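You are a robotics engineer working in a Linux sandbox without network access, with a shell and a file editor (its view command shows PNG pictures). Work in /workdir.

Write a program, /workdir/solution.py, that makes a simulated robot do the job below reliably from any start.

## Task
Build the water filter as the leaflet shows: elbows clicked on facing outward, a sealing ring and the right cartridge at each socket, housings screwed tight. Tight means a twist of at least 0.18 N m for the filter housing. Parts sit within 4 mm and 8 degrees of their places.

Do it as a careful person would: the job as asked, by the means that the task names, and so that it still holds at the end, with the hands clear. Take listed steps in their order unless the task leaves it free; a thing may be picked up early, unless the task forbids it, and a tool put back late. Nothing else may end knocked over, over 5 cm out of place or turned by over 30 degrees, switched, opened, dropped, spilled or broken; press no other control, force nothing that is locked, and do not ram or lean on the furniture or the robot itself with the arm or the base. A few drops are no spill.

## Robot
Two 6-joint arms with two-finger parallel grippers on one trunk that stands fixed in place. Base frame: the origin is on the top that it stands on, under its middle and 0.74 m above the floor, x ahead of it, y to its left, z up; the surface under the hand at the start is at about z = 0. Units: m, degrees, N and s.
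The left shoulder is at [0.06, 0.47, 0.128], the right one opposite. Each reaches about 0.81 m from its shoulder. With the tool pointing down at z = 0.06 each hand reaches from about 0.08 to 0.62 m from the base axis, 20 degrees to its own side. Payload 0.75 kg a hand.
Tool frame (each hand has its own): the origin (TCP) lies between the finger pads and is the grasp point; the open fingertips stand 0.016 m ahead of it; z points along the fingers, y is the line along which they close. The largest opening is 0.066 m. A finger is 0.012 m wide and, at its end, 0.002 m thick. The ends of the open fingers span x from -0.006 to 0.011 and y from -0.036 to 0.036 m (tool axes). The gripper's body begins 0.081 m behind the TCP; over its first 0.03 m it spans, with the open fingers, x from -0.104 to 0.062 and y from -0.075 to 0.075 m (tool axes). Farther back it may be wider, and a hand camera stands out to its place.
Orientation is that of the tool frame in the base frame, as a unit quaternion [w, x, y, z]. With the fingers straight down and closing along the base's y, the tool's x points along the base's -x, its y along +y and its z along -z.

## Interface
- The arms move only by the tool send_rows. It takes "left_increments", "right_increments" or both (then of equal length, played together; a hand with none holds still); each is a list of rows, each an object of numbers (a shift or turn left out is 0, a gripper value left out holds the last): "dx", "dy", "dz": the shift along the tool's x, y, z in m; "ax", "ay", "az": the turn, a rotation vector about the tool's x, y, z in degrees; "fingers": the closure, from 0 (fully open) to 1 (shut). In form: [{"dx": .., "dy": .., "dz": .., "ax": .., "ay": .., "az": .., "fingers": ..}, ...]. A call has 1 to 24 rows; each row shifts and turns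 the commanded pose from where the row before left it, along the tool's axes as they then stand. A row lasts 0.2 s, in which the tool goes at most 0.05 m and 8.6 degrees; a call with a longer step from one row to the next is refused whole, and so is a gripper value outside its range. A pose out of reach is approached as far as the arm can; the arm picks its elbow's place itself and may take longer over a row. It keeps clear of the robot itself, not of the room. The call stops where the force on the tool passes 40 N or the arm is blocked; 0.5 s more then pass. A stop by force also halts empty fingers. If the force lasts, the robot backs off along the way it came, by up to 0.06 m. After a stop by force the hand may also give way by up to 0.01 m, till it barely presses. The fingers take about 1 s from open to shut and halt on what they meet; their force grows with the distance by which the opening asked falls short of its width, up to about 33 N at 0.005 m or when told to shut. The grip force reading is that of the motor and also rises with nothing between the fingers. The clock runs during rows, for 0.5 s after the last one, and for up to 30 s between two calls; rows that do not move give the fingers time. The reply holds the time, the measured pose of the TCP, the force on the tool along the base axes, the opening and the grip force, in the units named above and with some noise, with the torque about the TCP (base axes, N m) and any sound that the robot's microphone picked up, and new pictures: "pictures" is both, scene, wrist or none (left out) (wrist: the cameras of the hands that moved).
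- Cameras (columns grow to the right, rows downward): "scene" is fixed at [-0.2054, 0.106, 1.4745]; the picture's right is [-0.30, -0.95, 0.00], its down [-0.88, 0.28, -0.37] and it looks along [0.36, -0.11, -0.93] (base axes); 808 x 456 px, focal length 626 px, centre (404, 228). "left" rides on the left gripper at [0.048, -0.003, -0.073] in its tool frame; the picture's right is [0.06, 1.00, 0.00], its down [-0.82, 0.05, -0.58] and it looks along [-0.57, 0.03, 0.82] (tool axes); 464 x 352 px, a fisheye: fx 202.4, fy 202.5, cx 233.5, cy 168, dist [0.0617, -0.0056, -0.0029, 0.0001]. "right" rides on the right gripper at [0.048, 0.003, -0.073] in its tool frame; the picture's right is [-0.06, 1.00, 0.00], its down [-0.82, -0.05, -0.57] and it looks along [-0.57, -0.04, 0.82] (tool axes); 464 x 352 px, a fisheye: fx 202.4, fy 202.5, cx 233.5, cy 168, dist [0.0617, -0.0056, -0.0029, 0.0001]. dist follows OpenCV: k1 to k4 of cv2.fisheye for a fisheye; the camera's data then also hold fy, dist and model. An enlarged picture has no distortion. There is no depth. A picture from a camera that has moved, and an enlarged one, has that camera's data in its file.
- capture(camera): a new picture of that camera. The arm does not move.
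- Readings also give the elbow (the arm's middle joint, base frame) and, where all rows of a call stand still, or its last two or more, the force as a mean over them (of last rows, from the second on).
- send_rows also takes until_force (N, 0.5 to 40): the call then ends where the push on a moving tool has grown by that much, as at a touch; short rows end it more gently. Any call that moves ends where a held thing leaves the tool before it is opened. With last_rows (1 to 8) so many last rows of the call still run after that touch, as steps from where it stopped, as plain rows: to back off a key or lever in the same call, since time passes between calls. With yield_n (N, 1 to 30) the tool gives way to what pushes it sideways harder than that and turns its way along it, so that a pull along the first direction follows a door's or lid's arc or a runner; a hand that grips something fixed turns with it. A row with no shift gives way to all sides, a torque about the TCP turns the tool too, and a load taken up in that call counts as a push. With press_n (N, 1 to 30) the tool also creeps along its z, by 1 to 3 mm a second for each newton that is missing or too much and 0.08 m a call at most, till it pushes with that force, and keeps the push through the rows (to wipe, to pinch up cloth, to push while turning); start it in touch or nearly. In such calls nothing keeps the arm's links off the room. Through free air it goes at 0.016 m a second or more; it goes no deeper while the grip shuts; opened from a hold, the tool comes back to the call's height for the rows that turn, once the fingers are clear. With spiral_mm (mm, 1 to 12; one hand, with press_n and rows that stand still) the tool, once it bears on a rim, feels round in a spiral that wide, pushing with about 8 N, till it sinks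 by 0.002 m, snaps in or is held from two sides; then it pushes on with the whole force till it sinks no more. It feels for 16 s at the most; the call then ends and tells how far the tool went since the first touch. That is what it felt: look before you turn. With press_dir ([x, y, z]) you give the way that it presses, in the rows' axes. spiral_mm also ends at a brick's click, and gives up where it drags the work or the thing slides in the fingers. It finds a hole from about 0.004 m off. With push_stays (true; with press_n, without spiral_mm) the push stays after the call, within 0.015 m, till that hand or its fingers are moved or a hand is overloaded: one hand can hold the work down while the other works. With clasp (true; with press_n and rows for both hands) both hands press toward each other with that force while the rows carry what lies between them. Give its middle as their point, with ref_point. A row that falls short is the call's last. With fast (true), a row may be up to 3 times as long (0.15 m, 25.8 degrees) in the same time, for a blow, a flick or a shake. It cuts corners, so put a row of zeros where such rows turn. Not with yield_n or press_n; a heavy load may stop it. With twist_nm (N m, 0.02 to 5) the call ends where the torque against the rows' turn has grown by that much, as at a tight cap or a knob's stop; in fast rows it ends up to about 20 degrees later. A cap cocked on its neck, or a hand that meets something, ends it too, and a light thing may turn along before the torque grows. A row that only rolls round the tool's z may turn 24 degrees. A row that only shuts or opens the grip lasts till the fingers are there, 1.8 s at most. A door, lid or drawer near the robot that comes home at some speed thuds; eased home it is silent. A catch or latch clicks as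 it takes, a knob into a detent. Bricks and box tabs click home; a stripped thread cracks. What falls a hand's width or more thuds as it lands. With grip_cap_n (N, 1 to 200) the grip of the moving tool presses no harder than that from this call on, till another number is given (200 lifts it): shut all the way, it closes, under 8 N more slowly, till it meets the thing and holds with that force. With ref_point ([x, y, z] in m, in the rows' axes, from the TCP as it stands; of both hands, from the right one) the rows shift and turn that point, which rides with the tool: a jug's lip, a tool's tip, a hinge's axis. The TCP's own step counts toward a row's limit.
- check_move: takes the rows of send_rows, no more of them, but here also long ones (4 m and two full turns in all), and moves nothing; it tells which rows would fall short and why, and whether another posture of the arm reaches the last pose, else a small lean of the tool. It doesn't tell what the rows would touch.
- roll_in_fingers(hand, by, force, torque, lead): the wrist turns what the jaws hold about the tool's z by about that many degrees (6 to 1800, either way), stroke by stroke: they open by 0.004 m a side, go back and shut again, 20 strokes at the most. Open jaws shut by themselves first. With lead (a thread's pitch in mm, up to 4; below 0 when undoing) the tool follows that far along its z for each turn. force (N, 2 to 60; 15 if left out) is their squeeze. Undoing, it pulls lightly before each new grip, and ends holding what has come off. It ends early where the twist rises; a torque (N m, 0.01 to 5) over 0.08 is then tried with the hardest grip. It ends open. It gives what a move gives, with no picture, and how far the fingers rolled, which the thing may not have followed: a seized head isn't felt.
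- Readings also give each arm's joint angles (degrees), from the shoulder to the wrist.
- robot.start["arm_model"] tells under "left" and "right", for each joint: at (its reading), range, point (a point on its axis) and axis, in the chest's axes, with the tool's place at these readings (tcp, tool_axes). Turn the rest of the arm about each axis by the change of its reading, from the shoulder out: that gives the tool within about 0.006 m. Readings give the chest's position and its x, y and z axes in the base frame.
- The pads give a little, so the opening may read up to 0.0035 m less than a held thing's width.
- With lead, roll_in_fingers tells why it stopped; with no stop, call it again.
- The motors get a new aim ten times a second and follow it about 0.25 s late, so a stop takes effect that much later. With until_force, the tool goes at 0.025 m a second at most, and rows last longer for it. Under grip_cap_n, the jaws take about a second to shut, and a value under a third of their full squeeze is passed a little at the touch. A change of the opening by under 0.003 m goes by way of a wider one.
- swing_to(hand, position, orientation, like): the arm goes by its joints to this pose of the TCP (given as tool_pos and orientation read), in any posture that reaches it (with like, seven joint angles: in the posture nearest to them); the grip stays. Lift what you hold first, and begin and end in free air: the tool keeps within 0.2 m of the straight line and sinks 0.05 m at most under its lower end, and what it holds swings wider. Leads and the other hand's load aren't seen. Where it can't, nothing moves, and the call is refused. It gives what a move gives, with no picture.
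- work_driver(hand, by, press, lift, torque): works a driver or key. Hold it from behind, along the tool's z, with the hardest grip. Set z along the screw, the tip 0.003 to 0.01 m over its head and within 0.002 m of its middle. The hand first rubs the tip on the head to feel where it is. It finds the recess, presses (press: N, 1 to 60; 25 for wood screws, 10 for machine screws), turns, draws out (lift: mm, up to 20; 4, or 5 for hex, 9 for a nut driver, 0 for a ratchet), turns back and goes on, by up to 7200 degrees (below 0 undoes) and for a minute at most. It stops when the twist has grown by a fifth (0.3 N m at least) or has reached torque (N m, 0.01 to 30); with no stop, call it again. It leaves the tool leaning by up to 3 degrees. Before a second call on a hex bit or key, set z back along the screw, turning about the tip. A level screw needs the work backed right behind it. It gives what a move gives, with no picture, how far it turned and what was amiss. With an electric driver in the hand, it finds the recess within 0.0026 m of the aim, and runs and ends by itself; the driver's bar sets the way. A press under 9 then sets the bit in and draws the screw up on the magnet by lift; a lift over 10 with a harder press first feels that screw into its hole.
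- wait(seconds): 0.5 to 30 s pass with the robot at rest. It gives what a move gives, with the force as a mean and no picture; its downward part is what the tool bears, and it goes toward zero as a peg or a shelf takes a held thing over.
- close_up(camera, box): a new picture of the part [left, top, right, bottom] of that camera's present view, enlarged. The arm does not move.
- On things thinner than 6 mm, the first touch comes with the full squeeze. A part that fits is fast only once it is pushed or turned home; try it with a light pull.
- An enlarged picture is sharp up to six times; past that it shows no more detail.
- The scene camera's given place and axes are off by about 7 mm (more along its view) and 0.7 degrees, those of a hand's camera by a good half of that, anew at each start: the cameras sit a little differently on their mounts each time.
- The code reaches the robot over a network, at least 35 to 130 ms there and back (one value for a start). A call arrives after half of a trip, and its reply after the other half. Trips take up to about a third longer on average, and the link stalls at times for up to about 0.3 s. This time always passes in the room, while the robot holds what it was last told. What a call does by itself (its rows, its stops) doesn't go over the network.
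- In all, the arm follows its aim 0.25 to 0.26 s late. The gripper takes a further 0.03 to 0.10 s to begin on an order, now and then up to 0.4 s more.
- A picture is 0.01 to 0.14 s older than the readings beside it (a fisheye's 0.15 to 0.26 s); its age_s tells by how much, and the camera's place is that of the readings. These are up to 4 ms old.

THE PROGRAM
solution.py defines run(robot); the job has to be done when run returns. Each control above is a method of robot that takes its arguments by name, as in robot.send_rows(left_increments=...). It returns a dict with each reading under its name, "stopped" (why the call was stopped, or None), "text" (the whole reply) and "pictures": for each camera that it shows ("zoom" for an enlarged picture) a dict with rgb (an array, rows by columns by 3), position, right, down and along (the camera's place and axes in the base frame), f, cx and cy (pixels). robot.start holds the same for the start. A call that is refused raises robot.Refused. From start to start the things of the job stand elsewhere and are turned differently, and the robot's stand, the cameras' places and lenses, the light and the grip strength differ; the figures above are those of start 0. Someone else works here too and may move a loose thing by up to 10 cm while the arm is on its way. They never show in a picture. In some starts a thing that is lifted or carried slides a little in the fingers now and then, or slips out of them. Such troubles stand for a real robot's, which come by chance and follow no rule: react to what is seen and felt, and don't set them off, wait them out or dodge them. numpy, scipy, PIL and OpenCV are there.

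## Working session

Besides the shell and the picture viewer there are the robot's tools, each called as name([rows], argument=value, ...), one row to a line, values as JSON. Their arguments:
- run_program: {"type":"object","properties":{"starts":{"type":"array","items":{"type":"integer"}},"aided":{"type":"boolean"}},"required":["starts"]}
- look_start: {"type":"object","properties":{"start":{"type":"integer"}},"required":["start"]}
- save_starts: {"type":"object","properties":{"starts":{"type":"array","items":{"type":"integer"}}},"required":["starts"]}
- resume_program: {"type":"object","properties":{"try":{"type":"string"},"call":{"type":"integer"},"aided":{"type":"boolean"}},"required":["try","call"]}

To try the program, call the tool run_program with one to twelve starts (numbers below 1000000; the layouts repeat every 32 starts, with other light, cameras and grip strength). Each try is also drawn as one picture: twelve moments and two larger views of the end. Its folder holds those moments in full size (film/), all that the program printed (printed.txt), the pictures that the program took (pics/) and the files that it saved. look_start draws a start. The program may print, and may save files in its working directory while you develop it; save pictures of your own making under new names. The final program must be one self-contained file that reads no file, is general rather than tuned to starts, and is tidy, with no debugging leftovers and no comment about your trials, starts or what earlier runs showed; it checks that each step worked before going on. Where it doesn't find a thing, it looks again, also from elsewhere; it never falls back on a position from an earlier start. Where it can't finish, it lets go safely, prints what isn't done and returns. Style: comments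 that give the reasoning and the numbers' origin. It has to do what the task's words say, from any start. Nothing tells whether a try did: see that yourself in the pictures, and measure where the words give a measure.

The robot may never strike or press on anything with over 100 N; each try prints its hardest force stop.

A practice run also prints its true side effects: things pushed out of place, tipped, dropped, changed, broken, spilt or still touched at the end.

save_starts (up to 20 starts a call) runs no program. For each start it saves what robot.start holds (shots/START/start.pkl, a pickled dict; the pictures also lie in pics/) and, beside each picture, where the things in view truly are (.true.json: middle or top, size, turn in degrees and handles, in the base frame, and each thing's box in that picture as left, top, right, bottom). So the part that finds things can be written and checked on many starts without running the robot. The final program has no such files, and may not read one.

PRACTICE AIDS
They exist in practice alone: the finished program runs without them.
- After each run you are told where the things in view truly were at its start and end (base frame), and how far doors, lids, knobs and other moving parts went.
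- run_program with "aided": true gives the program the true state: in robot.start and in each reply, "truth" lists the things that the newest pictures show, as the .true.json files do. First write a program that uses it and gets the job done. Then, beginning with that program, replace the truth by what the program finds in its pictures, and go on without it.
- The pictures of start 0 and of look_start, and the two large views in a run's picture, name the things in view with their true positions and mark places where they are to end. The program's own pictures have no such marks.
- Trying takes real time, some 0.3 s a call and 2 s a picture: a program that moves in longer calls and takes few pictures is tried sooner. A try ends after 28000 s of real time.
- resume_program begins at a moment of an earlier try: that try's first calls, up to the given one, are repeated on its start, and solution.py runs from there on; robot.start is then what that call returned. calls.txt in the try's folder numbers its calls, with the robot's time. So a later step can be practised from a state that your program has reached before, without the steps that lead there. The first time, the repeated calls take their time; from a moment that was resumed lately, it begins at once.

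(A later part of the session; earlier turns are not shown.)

run_program(starts=[21,15], aided=true)

```text
start 21: the program ran to its end; ended at 133 s after 89 calls; force stops 0; side effects: none; picture: runs/009_start21/film.png
truly, at the start (base frame, m): filter base middle [0.286, 0.008, 0.027], turned 6.0 degrees; sealing ring middle [0.248, 0.348, 0.023], turned 88.0 degrees; sediment cartridge middle [0.354, 0.262, 0.065], turned 88.0 degrees; sealing ring middle [0.244, 0.266, 0.023], turned 88.0 degrees; carbon cartridge middle [0.425, 0.179, 0.065], turned 113.0 degrees; sealing ring middle [0.241, 0.184, 0.023], turned 88.0 degrees; membrane cartridge middle [0.358, 0.384, 0.065], turned 161.0 degrees; filter housing middle [0.476, -0.299, 0.075], turned -88.0 degrees; filter housing middle [0.354, -0.379, 0.075], turned 94.0 degrees; filter housing middle [0.445, -0.504, 0.063], turned -98.0 degrees; blue elbow middle [0.313, -0.313, 0.028], turned -41.0 degrees; green elbow middle [0.271, -0.398, 0.028], turned 133.0 degrees; ribbed board middle [0.314, 0.264, 0.014], turned -92.0 degrees; leaflet middle [0.622, -0.043, 0.133], turned -89.0 degrees; peg board middle [0.366, -0.348, 0.012], turned -87.0 degrees
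truly, at the end (base frame, m): filter base middle [0.286, 0.008, 0.027], turned 6.0 degrees; sealing ring middle [0.248, 0.348, 0.023], turned 88.0 degrees; sediment cartridge middle [0.354, 0.262, 0.065], turned 88.0 degrees; sealing ring middle [0.244, 0.266, 0.023], turned 88.0 degrees; carbon cartridge middle [0.425, 0.179, 0.065], turned 113.0 degrees; sealing ring middle [0.241, 0.184, 0.023], turned 88.0 degrees; membrane cartridge middle [0.358, 0.384, 0.065], turned 161.0 degrees; filter housing middle [0.476, -0.299, 0.075], turned -88.0 degrees; filter housing middle [0.354, -0.379, 0.075], turned 94.0 degrees; filter housing middle [0.445, -0.504, 0.063], turned -98.0 degrees; blue elbow middle [0.313, -0.313, 0.028], turned -41.0 degrees; green elbow middle [0.271, -0.398, 0.028], turned 133.0 degrees; peg board middle [0.366, -0.348, 0.012], turned -87.0 degrees; ribbed board middle [0.314, 0.264, 0.014], turned -92.0 degrees; folded t-shirt middle [0.325, 0.7, 0.03], turned -89.0 degrees; folded t-shirt middle [0.333, 0.703, 0.01], turned -91.0 degrees

start 15: the program ran to its end; ended at 121 s after 88 calls; force stops 0; side effects: none; picture: runs/009_start15/film.png
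truly, at the start (base frame, m): filter base middle [0.326, -0.065, 0.027], turned 21.0 degrees; sealing ring middle [0.298, 0.298, 0.023], turned 83.0 degrees; sediment cartridge middle [0.397, 0.203, 0.065], turned 83.0 degrees; sealing ring middle [0.288, 0.216, 0.023], turned 83.0 degrees; carbon cartridge middle [0.389, 0.129, 0.065], turned 83.0 degrees; sealing ring middle [0.278, 0.135, 0.023], turned 83.0 degrees; membrane cartridge middle [0.408, 0.415, 0.053], turned 69.0 degrees; filter housing middle [0.377, -0.252, 0.075], turned 96.0 degrees; filter housing middle [0.45, -0.341, 0.075], turned -146.0 degrees; filter housing middle [0.379, -0.506, 0.063], turned -31.0 degrees; blue elbow middle [0.284, -0.255, 0.028], turned 35.0 degrees; green elbow middle [0.223, -0.325, 0.028], turned 167.0 degrees; ribbed board middle [0.358, 0.208, 0.014], turned -97.0 degrees; peg board middle [0.346, -0.342, 0.012], turned -84.0 degrees; leaflet middle [0.629, -0.077, 0.133], turned -90.0 degrees
truly, at the end (base frame, m): filter base middle [0.326, -0.065, 0.027], turned 21.0 degrees; sealing ring middle [0.298, 0.298, 0.023], turned 83.0 degrees; sediment cartridge middle [0.397, 0.203, 0.065], turned 83.0 degrees; sealing ring middle [0.288, 0.216, 0.023], turned 83.0 degrees; carbon cartridge middle [0.389, 0.129, 0.065], turned 83.0 degrees; sealing ring middle [0.278, 0.135, 0.023], turned 83.0 degrees; membrane cartridge middle [0.408, 0.415, 0.053], turned 69.0 degrees; filter housing middle [0.377, -0.252, 0.075], turned 96.0 degrees; filter housing middle [0.45, -0.341, 0.075], turned -146.0 degrees; filter housing middle [0.379, -0.506, 0.063], turned -31.0 degrees; blue elbow middle [0.284, -0.255, 0.028], turned 35.0 degrees; green elbow middle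 [0.223, -0.325, 0.028], turned 167.0 degrees; peg board middle [0.346, -0.342, 0.012], turned -84.0 degrees; ribbed board middle [0.358, 0.208, 0.014], turned -97.0 degrees; folded t-shirt middle [0.325, 0.7, 0.03], turned -89.0 degrees; folded t-shirt middle [0.333, 0.703, 0.01], turned -91.0 degrees
```

```bash
cd /workdir; for d in $(ls -d runs/* | tail -2); do echo $d; grep -A3 '>>' $d/spy.txt | grep -v '^#\|^--' | cut -c1-250; done
```

```text
runs/009_start15
>> left 7 [ 0.19  0.1  -0.63 -2.59 -3.41 -4.43  0.   -0.03  0.1   0.26  0.37 -0.14] [ 2.1  0.6  4.6 -5.5  1.1  1.1 -0.   0.1  0.4] [ 0.33591169 -0.07593365 21.12493108]
>> right 7 [-1.92 -0.77 -0.47  2.84  0.81 -0.81  0.    0.07  0.07  1.14  1.04 -0.15] [ 3.1  2.5  4.8 -2.1  8.2  1.3  0.3 -2.6  2. ] [ 0.33190034 -0.07030373 20.21997812]
>> [{'name': 'filter base', 'centre': [0.326, -0.065, 0.027], 'size': [0.27, 0.13, 0.054], 'yaw': 21.0, 'tilt': 0, 'foot_top_z': [0.0, 0.054]}]
>> settle [-1.   0.3 -1.7]mm [-0.2  0.2  0. ]deg
>> settle [-1.3  0.6 -1.7]mm [-0.3  0.1  0.6]deg
>> blue elbow 0.45 [15.6  4.  -1. ]mm [-1.5  0.9 -4.8]deg
>> settle [-0.4  0.   0.3]mm [ 0.2  0.2 -0.1]deg
>> settle [-0.2 -0.7 -0.3]mm [-0.1  0.1  0.1]deg
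>> green elbow 0.78 [ 2.3 -4.8 -1.1]mm [-2.1  0.2 -0.8]deg
>> settle [1.3 0.3 0.6]mm [ 0.  -0.3  0. ]deg
>> settle [-1.4  0.  -1.8]mm [ 0.2  0.2 -0.1]deg
>> sealing ring 0.68 [ 8.5 -2.6 -1.9]mm [ 0.5  0.7 -3.5]deg
>> settle [ 0.7 -1.4  0.3]mm [ 0.1  0.  -0.5]deg
>> settle [ 1.3 -1.9  1. ]mm [-0.1 -0.1  0.1]deg
>> sealing ring 0.72 [ 7.7 -2.2 -1.4]mm [ 0.5  0.7 -1.5]deg
>> settle [-0.5 -0.7 -0.1]mm [ 0.1  0.1 -0.2]deg
>> settle [ 0.6 -1.1  0.4]mm [ 0.  -0.2 -0.2]deg
>> sealing ring 0.74 [ 7.3 -2.  -0.3]mm [ 0.9  0.7 -2.2]deg
>> settle [ 0.1  0.4 -1.5]mm [0.2 0.1 0.3]deg
>> settle [-0.   0.4 -1.3]mm [0.2 0.1 0.3]deg
>> sediment cartridge 0.97 [ 5.6 -1.4  5.4]mm [-1.  -1.5 -1.2]deg
>> settle [ 1.9 -0.4  3.5]mm [-0.3 -0.5 -0.2]deg
>> settle [0.7 0.2 0.6]mm [-0.2 -0.1  0.4]deg
>> carbon cartridge 0.9 [ 4.3 -1.7  4.7]mm [-1.  -0.9  0.3]deg
>> settle [-2.1 -0.1 -1.5]mm [-0.1  0.5  0.1]deg
>> settle [-0.7  0.9 -0.8]mm [ 0.2 -0.1  0. ]deg
>> membrane cartridge 0.89 [ 7.6 -3.1  2.9]mm [-0.2 -1.4 -1. ]deg
>> settle [1.2 0.4 0.7]mm [-0.  -0.1 -0.2]deg
>> settle [ 0.6  0.4 -1.1]mm [-0.1 -0.  -0.1]deg
>> filter housing 0.87 [ 3.6 -6.5 -2.4]mm [-0.6  0.4 -0.3]deg
>> settle [ 1.8  1.1 -1.1]mm [0.3 0.1 0.1]deg
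>> settle [ 1.9  0.1 -1.4]mm [-0.   0.3  0. ]deg
>> filter housing 0.86 [ 1.1 -7.8 -2.2]mm [-0.5  0.6 -1.3]deg
>> settle [0.9 0.3 0.5]mm [ 0.  -0.2 -0. ]deg
>> settle [-0.9 -1.6 -0.3]mm [-0.2 -0.1 -0.1]deg
>> filter housing 0.8 [-1.1 -6.  -0.3]mm [-0.1 -0.3 -0.4]deg
runs/009_start21
>> left 7 [ 0.16 -0.37 -0.17 -1.35 -1.73  0.34  0.    0.    0.1   0.42  0.81 -0.07] [-0.5  2.4  4.6  4.   2.2  6.3  0.   0.   1.1] [2.89930304e-01 2.61246095e-03 6.17221872e+00]
>> right 7 [-0.95 -0.54 -0.44  1.27 -0.33  3.99  0.    0.04  0.18  0.7   0.88  0.02] [-3.8  3.  -3.6  6.9 -0.3  1.5  0.1 -1.3  0.9] [0.29154936 0.00685275 6.16543441]
>> [{'name': 'filter base', 'centre': [0.286, 0.008, 0.027], 'size': [0.27, 0.13, 0.054], 'yaw': 6.0, 'tilt': 0, 'foot_top_z': [0.0, 0.054]}]
>> settle [ 0.6  0.2 -0.1]mm [ 0.  -0.2  0.1]deg
>> settle [ 0.1  0.7 -1.8]mm [-0.2 -0.   0.1]deg
>> blue elbow 0.25 [13.4 -1.2 -7.3]mm [-3.6 -3.3 -3.1]deg
>> settle [-0.2  0.  -0.3]mm [-0.2 -0.1  0.3]deg
>> settle [-1.4 -1.5 -1.1]mm [ 0.   0.5 -0.1]deg
>> green elbow 0.82 [ 2.  -2.4 -4.2]mm [-0.7  1.9  0.5]deg
>> settle [-0.6  0.  -0.1]mm [ 0.  -0.  -0.2]deg
>> settle [-0.  -0.1  0.1]mm [ 0.  -0.  -0.2]deg
>> sealing ring 0.65 [ 4.6  0.3 -1.8]mm [0.4 1.  1.2]deg
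>> settle [ 0.4 -1.6  0.2]mm [0.2 0.1 0.1]deg
>> settle [ 1.8 -1.5  0.8]mm [ 0.  -0.2 -0.4]deg
>> sealing ring 0.71 [ 5.2  0.8 -1.6]mm [ 0.7  0.8 -1.2]deg
>> settle [-0.1 -0.9 -0.6]mm [-0.  -0.1 -0.1]deg
>> settle [ 0.  -1.1 -0.5]mm [-0.  -0.1 -0.1]deg
>> sealing ring 0.72 [ 4.7  0.8 -0.8]mm [ 0.9  0.8 -0.9]deg
>> settle [0.5 0.5 0.9]mm [ 0.  -0.1  0.4]deg
>> settle [0.2 0.  0.2]mm [ 0.1 -0.1 -0.1]deg
>> sediment cartridge 0.93 [2.2 2.1 5.5]mm [-0.9 -1.3  0.8]deg
>> settle [-0.2  0.2 -2. ]mm [0.3 0.2 0.1]deg
>> settle [ 0.5 -1.2 -1.5]mm [ 0.1 -0.  -0.3]deg
>> carbon cartridge 0.89 [2.5 2.2 4.5]mm [-0.7 -0.8 -0.5]deg
>> settle [-0.8  1.3  0.4]mm [-0.1  0.   0.4]deg
>> settle [-1.3  0.1  0.4]mm [ 0.1 -0.  -0. ]deg
>> membrane cartridge 0.87 [2.6 0.6 2.9]mm [-0.5 -1.  -0. ]deg
>> settle [ 0.8 -0.6 -0.4]mm [-0.3  0.2 -0.1]deg
>> settle [ 0.5  0.4 -1.7]mm [ 0.1 -0.   0.2]deg
>> filter housing 0.78 [ 3.5 -3.7 -4.4]mm [-0.4  0.9 -0.3]deg
>> settle [-2.  -1.4 -0.9]mm [-0.1  0.6 -0.1]deg
>> settle [-1.6 -1.3 -0.6]mm [0.  0.3 0.1]deg
>> filter housing 0.84 [ 3.8 -2.7 -5.1]mm [-0.3  0.1 -1.3]deg
>> settle [0.3 0.2 0.3]mm [ 0.2 -0.2  0. ]deg
>> settle [ 0.3 -1.1  0.5]mm [-0.  -0.2 -0. ]deg
>> filter housing 0.83 [ 1.3 -4.1 -3.5]mm [-0.1 -0.6  1.4]deg
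```

```bash
cd /workdir && ls -la . src dev runs tmp && wc -l src/*.py
```

```text
.:
total 44
drwxr-xr-x  9 agent agent 4096 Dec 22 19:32 .
drwxr-xr-x 22 root  root  4096 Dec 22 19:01 ..
drwxr-xr-x  3 agent agent 4096 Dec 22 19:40 dev
drwxr-xr-x  2 agent agent 4096 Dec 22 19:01 pics
drwxr-xr-x 12 agent agent 4096 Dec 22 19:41 runs
drwxr-xr-x 34 agent agent 4096 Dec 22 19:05 shots
-rw-r--r--  1 agent agent 1358 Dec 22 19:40 solution.py
drwxr-xr-x  2 agent agent 4096 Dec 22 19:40 src
drwxr-xr-x  3 agent agent 4096 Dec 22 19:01 start0
drwxr-xr-x  2 agent agent 4096 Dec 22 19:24 tmp

dev:
total 52
drwxr-xr-x 3 agent agent 4096 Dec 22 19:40 .
drwxr-xr-x 9 agent agent 4096 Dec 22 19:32 ..
drwxr-xr-x 2 agent agent 4096 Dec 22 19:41 __pycache__
-rw-r--r-- 1 agent agent 2261 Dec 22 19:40 aid.py
-rw-r--r-- 1 agent agent 1613 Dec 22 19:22 basefit.py
-rw-r--r-- 1 agent agent 1404 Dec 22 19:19 cam0.py
-rw-r--r-- 1 agent agent 2242 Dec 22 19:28 fingerfit.py
-rw-r--r-- 1 agent agent 2278 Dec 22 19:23 geomfit.py
-rw-r--r-- 1 agent agent 4073 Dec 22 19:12 kin0.py
-rw-r--r-- 1 agent agent 1934 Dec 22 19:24 kinfit.py
-rw-r--r-- 1 agent agent 2068 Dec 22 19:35 kinfit2.py
-rw-r--r-- 1 agent agent  592 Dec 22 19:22 load.py
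-rw-r--r-- 1 agent agent  437 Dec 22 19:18 mont.py

runs:
total 48
drwxr-xr-x 12 agent agent 4096 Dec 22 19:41 .
drwxr-xr-x  9 agent agent 4096 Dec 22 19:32 ..
drwxr-xr-x  3 agent agent 4096 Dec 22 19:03 002_start1
drwxr-xr-x  4 agent agent 4096 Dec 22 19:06 004_start24
drwxr-xr-x  4 agent agent 4096 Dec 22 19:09 005_start24
drwxr-xr-x  4 agent agent 4096 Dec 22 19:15 006_start21
drwxr-xr-x  4 agent agent 4096 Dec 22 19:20 007_start21
drwxr-xr-x  4 agent agent 4096 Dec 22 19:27 008_start15
drwxr-xr-x  4 agent agent 4096 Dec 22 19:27 008_start21
drwxr-xr-x  4 agent agent 4096 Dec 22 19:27 008_start3
drwxr-xr-x  4 agent agent 4096 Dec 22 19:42 009_start15
drwxr-xr-x  4 agent agent 4096 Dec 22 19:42 009_start21

src:
total 76
drwxr-xr-x 2 agent agent  4096 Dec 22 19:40 .
drwxr-xr-x 9 agent agent  4096 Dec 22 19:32 ..
-rw-r--r-- 1 agent agent   158 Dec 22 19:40 00_head.py
-rw-r--r-- 1 agent agent  2959 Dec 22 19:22 10_geometry.py
-rw-r--r-- 1 agent agent 12483 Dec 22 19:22 20_vision.py
-rw-r--r-- 1 agent agent  7853 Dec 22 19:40 30_shapes.py
-rw-r--r-- 1 agent agent 15362 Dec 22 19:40 40_arm.py
-rw-r--r-- 1 agent agent  7590 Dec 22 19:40 50_room.py
-rw-r--r-- 1 agent agent  1914 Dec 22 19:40 60_find.py
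-rw-r--r-- 1 agent agent  7023 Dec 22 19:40 70_bench.py

tmp:
total 19400
drwxr-xr-x 2 agent agent    4096 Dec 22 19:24 .
drwxr-xr-x 9 agent agent    4096 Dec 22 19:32 ..
-rw-r--r-- 1 agent agent  857527 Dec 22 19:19 a.png
-rw-r--r-- 1 agent agent 2120085 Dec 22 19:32 b.png
-rw-r--r-- 1 agent agent  222633 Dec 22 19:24 cal21.pkl
-rw-r--r-- 1 agent agent     304 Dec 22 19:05 sheet.py
-rw-r--r-- 1 agent agent 4183607 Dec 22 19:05 sheet0.png
-rw-r--r-- 1 agent agent 4144793 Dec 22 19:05 sheet16.png
-rw-r--r-- 1 agent agent 4114395 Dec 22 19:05 sheet24.png
-rw-r--r-- 1 agent agent 4194164 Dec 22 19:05 sheet8.png
-rw-r--r-- 1 agent agent     729 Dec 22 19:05 truth.py
    9 src/00_head.py
  107 src/10_geometry.py
  258 src/20_vision.py
  208 src/30_shapes.py
  333 src/40_arm.py
  151 src/50_room.py
   35 src/60_find.py
  138 src/70_bench.py
 1239 total
```

```bash
cd /workdir && cat src/00_head.py src/10_geometry.py src/20_vision.py
```

```text
"""Builds the drinking water filter."""

import copy
import itertools
import math

import cv2
import numpy as np
from scipy.spatial.transform import Rotation
# ---------------------------------------------------------------------------
# Geometry: poses are 4x4 matrices, angles are degrees, lengths are metres.
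# ---------------------------------------------------------------------------

X, Y, Z = np.eye(3)


def unit(v):
    v = np.asarray(v, float)
    return v / (np.linalg.norm(v, axis=-1, keepdims=True) + 1e-12)


def turn(axis, degrees):
    return Rotation.from_rotvec(np.radians(degrees) * unit(axis)).as_matrix()


def rx(degrees):
    c, s = math.cos(math.radians(degrees)), math.sin(math.radians(degrees))
    return np.array([[1, 0, 0], [0, c, -s], [0, s, c]])


def ry(degrees):
    c, s = math.cos(math.radians(degrees)), math.sin(math.radians(degrees))
    return np.array([[c, 0, s], [0, 1, 0], [-s, 0, c]])


def rz(degrees):
    c, s = math.cos(math.radians(degrees)), math.sin(math.radians(degrees))
    return np.array([[c, -s, 0], [s, c, 0], [0, 0, 1]])


def pose(position=(0, 0, 0), axes=None):
    T = np.eye(4)
    T[:3, 3] = position
    if axes is not None:
        T[:3, :3] = axes
    return T


def inv(T):
    return pose(-T[:3, :3].T @ T[:3, 3], T[:3, :3].T)


def apply(T, points):
    return np.asarray(points) @ T[:3, :3].T + T[:3, 3]


def shifted(T, by):
    return pose(T[:3, 3] + by, T[:3, :3])


def nudge(T, step):
    """T moved by a shift and a rotation vector (rad) given in its own axes."""
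    return T @ pose(step[:3], Rotation.from_rotvec(step[3:]).as_matrix())


def difference(A, B):
    """The step for which nudge(A, step) is B."""
    D = inv(A) @ B
    return np.r_[D[:3, 3], Rotation.from_matrix(D[:3, :3]).as_rotvec()]


def gap(A, B):
    """Distance and angle between two poses."""
    step = difference(A, B)
    return np.linalg.norm(step[:3]), math.degrees(np.linalg.norm(step[3:]))


def angle(a, b):
    return math.degrees(math.acos(np.clip(unit(a) @ unit(b), -1, 1)))


def heading(v):
    return math.degrees(math.atan2(v[1], v[0]))


def wrap(degrees):
    return (degrees + 180) % 360 - 180


def aligning(a, b):
    """The least rotation that takes direction a to direction b."""
    axis = np.cross(a, b)
    return turn(axis, angle(a, b)) if np.linalg.norm(axis) > 1e-9 else np.eye(3)


def frame(z, x_hint=X):
    """Axes with the given z, their x as near to the hint as may be."""
    z = unit(z)
    if abs(z @ unit(x_hint)) > 0.999:
        x_hint = np.roll(z, 1) * [1, -1, 1] + 0.1
    y = unit(np.cross(z, x_hint))
    return np.array([np.cross(y, z), y, z]).T


def circle(radius, z=0.0, centre=(0, 0), n=48):
    t = np.linspace(0, 2 * np.pi, n, endpoint=False)
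    return np.c_[centre[0] + radius * np.cos(t), centre[1] + radius * np.sin(t), np.full(n, z)]


def lathe(*profile, centre=(0, 0), n=48):
    """Corner points of a convex solid turned about z, from (radius, z) pairs."""
    return np.vstack([circle(r, z, centre, n) for r, z in profile])


def box(x, y, z):
    return np.array(list(itertools.product(x, y, z)), float)
# ---------------------------------------------------------------------------
# Pictures, and fitting the outline of a known shape to them.
# ---------------------------------------------------------------------------

# Edges are sought in the logarithm of red, green and blue, where a step keeps
# its size under any light and colour cast. Each kind of edge weighs the three
# steps from the shape's inside to its outside; ANY takes a step of any colour.
ANY = np.zeros(3)
DARK_INSIDE = np.array([0.33, 0.34, 0.33])
LIGHT_INSIDE = -DARK_INSIDE
BLUE_INSIDE = np.array([1.0, 0.0, -1.0])
GREEN_INSIDE = np.array([1.0, -1.3, 0.3])
RED_INSIDE = np.array([-1.0, 1.0, 0.0])
PALE_ON_WOOD = np.array([1.5, 0.0, -1.5])


class View:
    """A picture, its lens, and the camera's pose in the base frame."""

    def __init__(self, picture, camera_pose=None):
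        self.rgb = np.asarray(picture["rgb"])
        u, _, v = np.linalg.svd(np.array([picture[k] for k in ("right", "down", "along")], float).T)
        self.read_pose = pose(picture["position"], u @ v)
        self.pose = self.read_pose if camera_pose is None else camera_pose
        self.focal = np.array([picture["f"], picture.get("fy", picture["f"])], float)
        self.centre = np.array([picture["cx"], picture["cy"]], float) - 0.5
        self.fisheye = picture.get("dist")
        self.size = np.array(self.rgb.shape[1::-1])
        # The 12 keeps the grain of black areas from looking like edges.
        self.log = np.log(self.rgb.astype(np.float32) + 12)
        self.free = np.ones(self.rgb.shape[:2], bool)
        if self.fisheye is not None:
            # The fisheye's picture circle just touches the left and right borders.
            rows, cols = np.indices(self.free.shape)
            self.free = np.hypot(cols - self.size[0] / 2, rows - self.size[1] / 2) < 0.485 * self.size[0]
        self._blurred = {}

    @property
    def eye(self):
        return self.pose[:3, 3]

    def _bend(self, t):
        k, s = self.fisheye, t * t
        return 1 + s * (k[0] + s * (k[1] + s * (k[2] + s * k[3])))

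    def pixels(self, points):
        """Pixels of points given in the base frame."""
        v = (np.asarray(points) - self.eye) @ self.pose[:3, :3]
        if self.fisheye is None:
            return self.centre + self.focal * v[..., :2] / np.maximum(v[..., 2:], 1e-4)
        r = np.hypot(v[..., 0], v[..., 1]) + 1e-12
        t = np.minimum(np.arctan2(r, v[..., 2]), 1.6)
        return self.centre + self.focal * v[..., :2] * (t * self._bend(t) / r)[..., None]

    def rays(self, pixels):
        """Directions, in the base frame, in which these pixels look."""
        m = (np.asarray(pixels, float) - self.centre) / self.focal
        if self.fisheye is None:
            v = np.concatenate([m, np.ones_like(m[..., :1])], -1)
        else:
            t = bent = np.linalg.norm(m, axis=-1, keepdims=True) + 1e-12
            for _ in range(6):
                t = bent / self._bend(t)
            v = np.concatenate([m * np.sin(t) / bent, np.cos(t)], -1)
        return unit(v) @ self.pose[:3, :3].T

    def on_level(self, pixels, z):
        d = self.rays(pixels)
        return self.eye + d * (z - self.eye[2]) / np.minimum(d[..., 2:], -1e-3)

    def shows(self, pixels, margin=2):
        """Whether pixels lie in the picture and are not hidden."""
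        inside = np.all((pixels >= margin) & (pixels <= self.size - 1 - margin), -1)
        at = np.clip(np.rint(pixels), 0, self.size - 1).astype(int)
        return inside & self.free[at[..., 1], at[..., 0]]

    def blurred(self, sigma):
        if sigma not in self._blurred:
            self._blurred[sigma] = cv2.GaussianBlur(self.log, (0, 0), sigma)
        return self._blurred[sigma]

    def sample(self, image, pixels):
        at = np.asarray(pixels, np.float32)
        flat = at.reshape(-1, at.shape[-2], 2)
        out = cv2.remap(image, flat[..., 0], flat[..., 1], cv2.INTER_LINEAR, borderMode=cv2.BORDER_REPLICATE)
        return out.reshape(at.shape[:-1] + image.shape[2:])

    def cover(self, solids, grow=0):
        """Mask of the pixels that convex solids (corner points, base frame) cover."""
        mask = np.zeros(self.free.shape, np.uint8)
        for corners in solids:
            ahead = corners[(corners - self.eye) @ self.pose[:3, 2] > 0.002]
            if len(ahead) > 2:
                rim = self.pixels(along_loop(rim_of(ahead, self.eye, self.pose[:3, 2]), 0.003)[0])
                cv2.fillPoly(mask, [np.rint(np.clip(rim, -5000, 5000)).astype(np.int32)], 1)
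        if grow:
            mask = cv2.dilate(mask, cv2.getStructuringElement(cv2.MORPH_ELLIPSE, (2 * grow + 1,) * 2))
        return mask > 0

    def hide(self, solids, grow=3):
        self.free = self.free & ~self.cover(solids, grow)


def flattened(points, eye, forward):
    v = (points - eye) @ frame(forward)
    return (v[:, :2] / np.maximum(v[:, 2:], 1e-4) * 1000).astype(np.float32)


def rim_of(corners, eye, forward=None):
    """The corners on a convex solid's silhouette, anticlockwise as the eye sees them."""
    forward = corners.mean(0) - eye if forward is None else forward
    return corners[cv2.convexHull(flattened(corners, eye, forward), clockwise=True, returnPoints=False)[:, 0]]


def along_loop(loop, spacing):
    """Evenly spread points on a closed polygon, and its direction at each."""
    sides = np.roll(loop, -1, 0) - loop
    lengths = np.linalg.norm(sides, axis=1)
    ends = np.cumsum(lengths)
    n = max(8, int(ends[-1] / spacing))
    s = (np.arange(n) + 0.5) * ends[-1] / n
    k = np.searchsorted(ends, s)
    directions = unit(sides[k])
    return loop[k] + directions * (s - ends[k] + lengths[k])[:, None], directions


def covered(points, corners, eye, margin=0.0):
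    """Whether points appear within a convex solid's silhouette, by more than margin (rad)."""
    rim = rim_of(corners, eye) - eye
    normals = unit(np.cross(rim, np.roll(rim, -1, 0)))
    return np.all(unit(points - eye) @ normals.T < -margin, axis=1)


class Edges:
    """Points on a shape's edges, each with the edge's direction and kind.

    The directions run anticlockwise round the inside, as the camera sees it."""

    def __init__(self, eye):
        self.eye = eye
        self.parts = []

    def add(self, points, directions, kind, unless_behind=()):
        keep = np.ones(len(points), bool)
        for solid in unless_behind:
            keep &= ~covered(points, solid, self.eye, -0.002)
        self.parts.append((points[keep], directions[keep], np.tile(kind, (keep.sum(), 1))))

    def silhouette(self, corners, kind, spacing, unless_behind=(), where=None):
        points, directions = along_loop(rim_of(corners, self.eye), spacing)
        keep = slice(None) if where is None else where(points)
        self.add(points[keep], directions[keep], kind, unless_behind)

    def arrays(self):
        return [np.vstack(column) for column in zip(*self.parts)]


def strength(steps, kinds):
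    """How well colour steps (n, k, 3) agree with the kinds (n, 3) of edge expected."""
    signed = np.einsum("nkc,nc->nk", steps, kinds)
    tint = steps - steps.mean(-1, keepdims=True)
    plain = np.sqrt(steps.mean(-1) ** 2 + 2 * (tint ** 2).sum(-1))
    return np.where(kinds.any(1)[:, None], signed, plain)


def projected(view, shape, T):
    """A shape's edges in a view: pixels, outward normals, kinds, pixel shift per nudge of T."""
    points, directions, kinds = shape(apply(inv(T), view.eye)).arrays()
    world, axes = apply(T, points), T[:3, :3]
    pixels = view.pixels(world)
    by_shift = np.stack([(view.pixels(world + 1e-5 * axes[:, k]) - pixels) / 1e-5 for k in range(3)], -1)
    tangents = unit(np.einsum("nik,nk->ni", by_shift, directions))
    by_turn = np.cross(points[:, None, :], by_shift)
    return pixels, tangents[:, ::-1] * [-1, 1], kinds, np.concatenate([by_shift, by_turn], -1)


def spread(shift, degrees):
    """Covariance of a pose from its standard deviations (one number, or one for each axis)."""
    return np.diag(np.r_[np.broadcast_to(shift, 3), np.radians(np.broadcast_to(degrees, 3))] ** 2)


def spread_about(T, covariance, origin):
    """A covariance that is given about another frame, in the axes of T."""
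    A = inv(T) @ origin
    carry = np.kron(np.eye(2), A[:3, :3])
    carry[:3, 3:] = np.cross(A[:3, 3], A[:3, :3].T).T
    return carry @ covariance @ carry.T


def search(view, shape, T, covariance, tries=3000):
    """The pose within the covariance whose outline meets most edges, by narrowing random trials."""
    random = np.random.default_rng(0)
    for stage in range(4):
        pixels, normals, kinds, shift = projected(view, shape, T)
        near = np.all((pixels > -0.1 * view.size) & (pixels < 1.1 * view.size), 1)
        if near.sum() < 12:
            break
        pick = random.permutation(np.flatnonzero(near))[:160]
        steps = random.multivariate_normal(np.zeros(6), covariance, tries // (1 + stage))
        steps[0] = 0
        moved = np.einsum("nik,sk->nsi", shift[pick], steps)
        # The wider the trials are strewn, the wider an edge must reach to catch one.
        reach = int(np.clip(round(np.sqrt((moved ** 2).mean()) / 5), 1, 8))
        at, across, image = pixels[pick, None] + moved, 1.5 * reach * normals[pick, None], view.blurred(reach)
        step = strength(view.sample(image, at + across) - view.sample(image, at - across), kinds[pick])
        score = np.where(view.shows(at), np.clip(step / 0.25, -0.5, 1), 0.15).mean(0)
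        best = steps[np.argsort(-score)[:12]]
        T = nudge(T, best[0])
        covariance = 0.5 * np.cov(best.T) + 0.04 * covariance
    return T


class Fit:
    """A fitted pose; support is the share of the visible outline that lies on edges."""

    def __init__(self, T, information, support, count):
        self.pose, self.information, self.support, self.count = T, information, support, count


def edge_offsets(view, shape, T, reach, faint):
    """For each visible edge point: its shift per nudge, and the offsets and strengths of steps across it."""
    pixels, normals, kinds, shift = projected(view, shape, T)
    seen = view.shows(pixels) & view.shows(pixels + 2 * normals) & view.shows(pixels - 2 * normals)
    if not seen.any():
        return np.zeros((0, 6)), np.zeros(0), np.zeros(0, bool)
    pixels, normals, kinds, shift = pixels[seen], normals[seen], kinds[seen], shift[seen]
    offsets = np.arange(-reach - 1.5, reach + 1.6, 0.5)
    line = pixels[:, None] + offsets[:, None] * normals[:, None]
    sideways = normals[:, None, ::-1] * [-1, 1]
    profile = sum(view.sample(view.blurred(0.7), line + k * sideways) for k in (-1.5, 0, 1.5)) / 3
    power = strength(profile[:, 4:] - profile[:, :-4], kinds) * view.shows(line[:, 2:-2], 1)
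    left, mid, right = power[:, :-2], power[:, 1:-1], power[:, 2:]
    offsets = offsets[3:-3]
    # Strong edges count alike, so that the nearest wins unless it is much weaker.
    merit = np.where((mid >= left) & (mid > right), np.sqrt(np.clip(mid, 0, 0.4)), 0)
    k = np.argmax(merit * np.exp(-0.5 * (offsets / reach) ** 2), 1)
    n = np.arange(len(k))
    left, mid, right = left[n, k], mid[n, k], right[n, k]
    fine = 0.25 * (left - right) / np.minimum(left - 2 * mid + right, -1e-6)
    found = (merit[n, k] > 0) & (mid > faint)
    return np.einsum("ni,nik->nk", normals, shift), offsets[k] + np.clip(fine, -0.25, 0.25), found


def fit(views, shape, T, covariance, expected=None, reaches=(8, 5, 3, 2, 2), faint=0.04):
    """Pulls a shape's outline onto the nearest edges; the covariance ties it to the expected pose."""
    expected = T if expected is None else expected
    prior = np.linalg.inv(covariance)
    for reach in reaches:
        slopes, offsets, found = map(np.concatenate, zip(*[edge_offsets(v, shape, T, reach, faint) for v in views]))
        home, step = difference(T, expected), np.zeros(6)
        for width in (reach, 0.7 * reach, 0.5 * reach):
            weights = found / (1 + ((offsets - slopes @ step) / (0.5 * width)) ** 2) ** 2
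            # Neighbouring points err together, so each counts as if it were 1.5 pixels off.
            information = (slopes.T * weights) @ slopes / 1.5 ** 2
            step = np.linalg.solve(information + prior, (slopes.T * weights) @ offsets / 1.5 ** 2 + prior @ home)
        T = nudge(T, step)
    agrees = found & (np.abs(offsets - slopes @ step) < 0.6 * reaches[-1])
    return Fit(T, information, agrees.sum() / max(len(agrees), 1), int(agrees.sum()))
```

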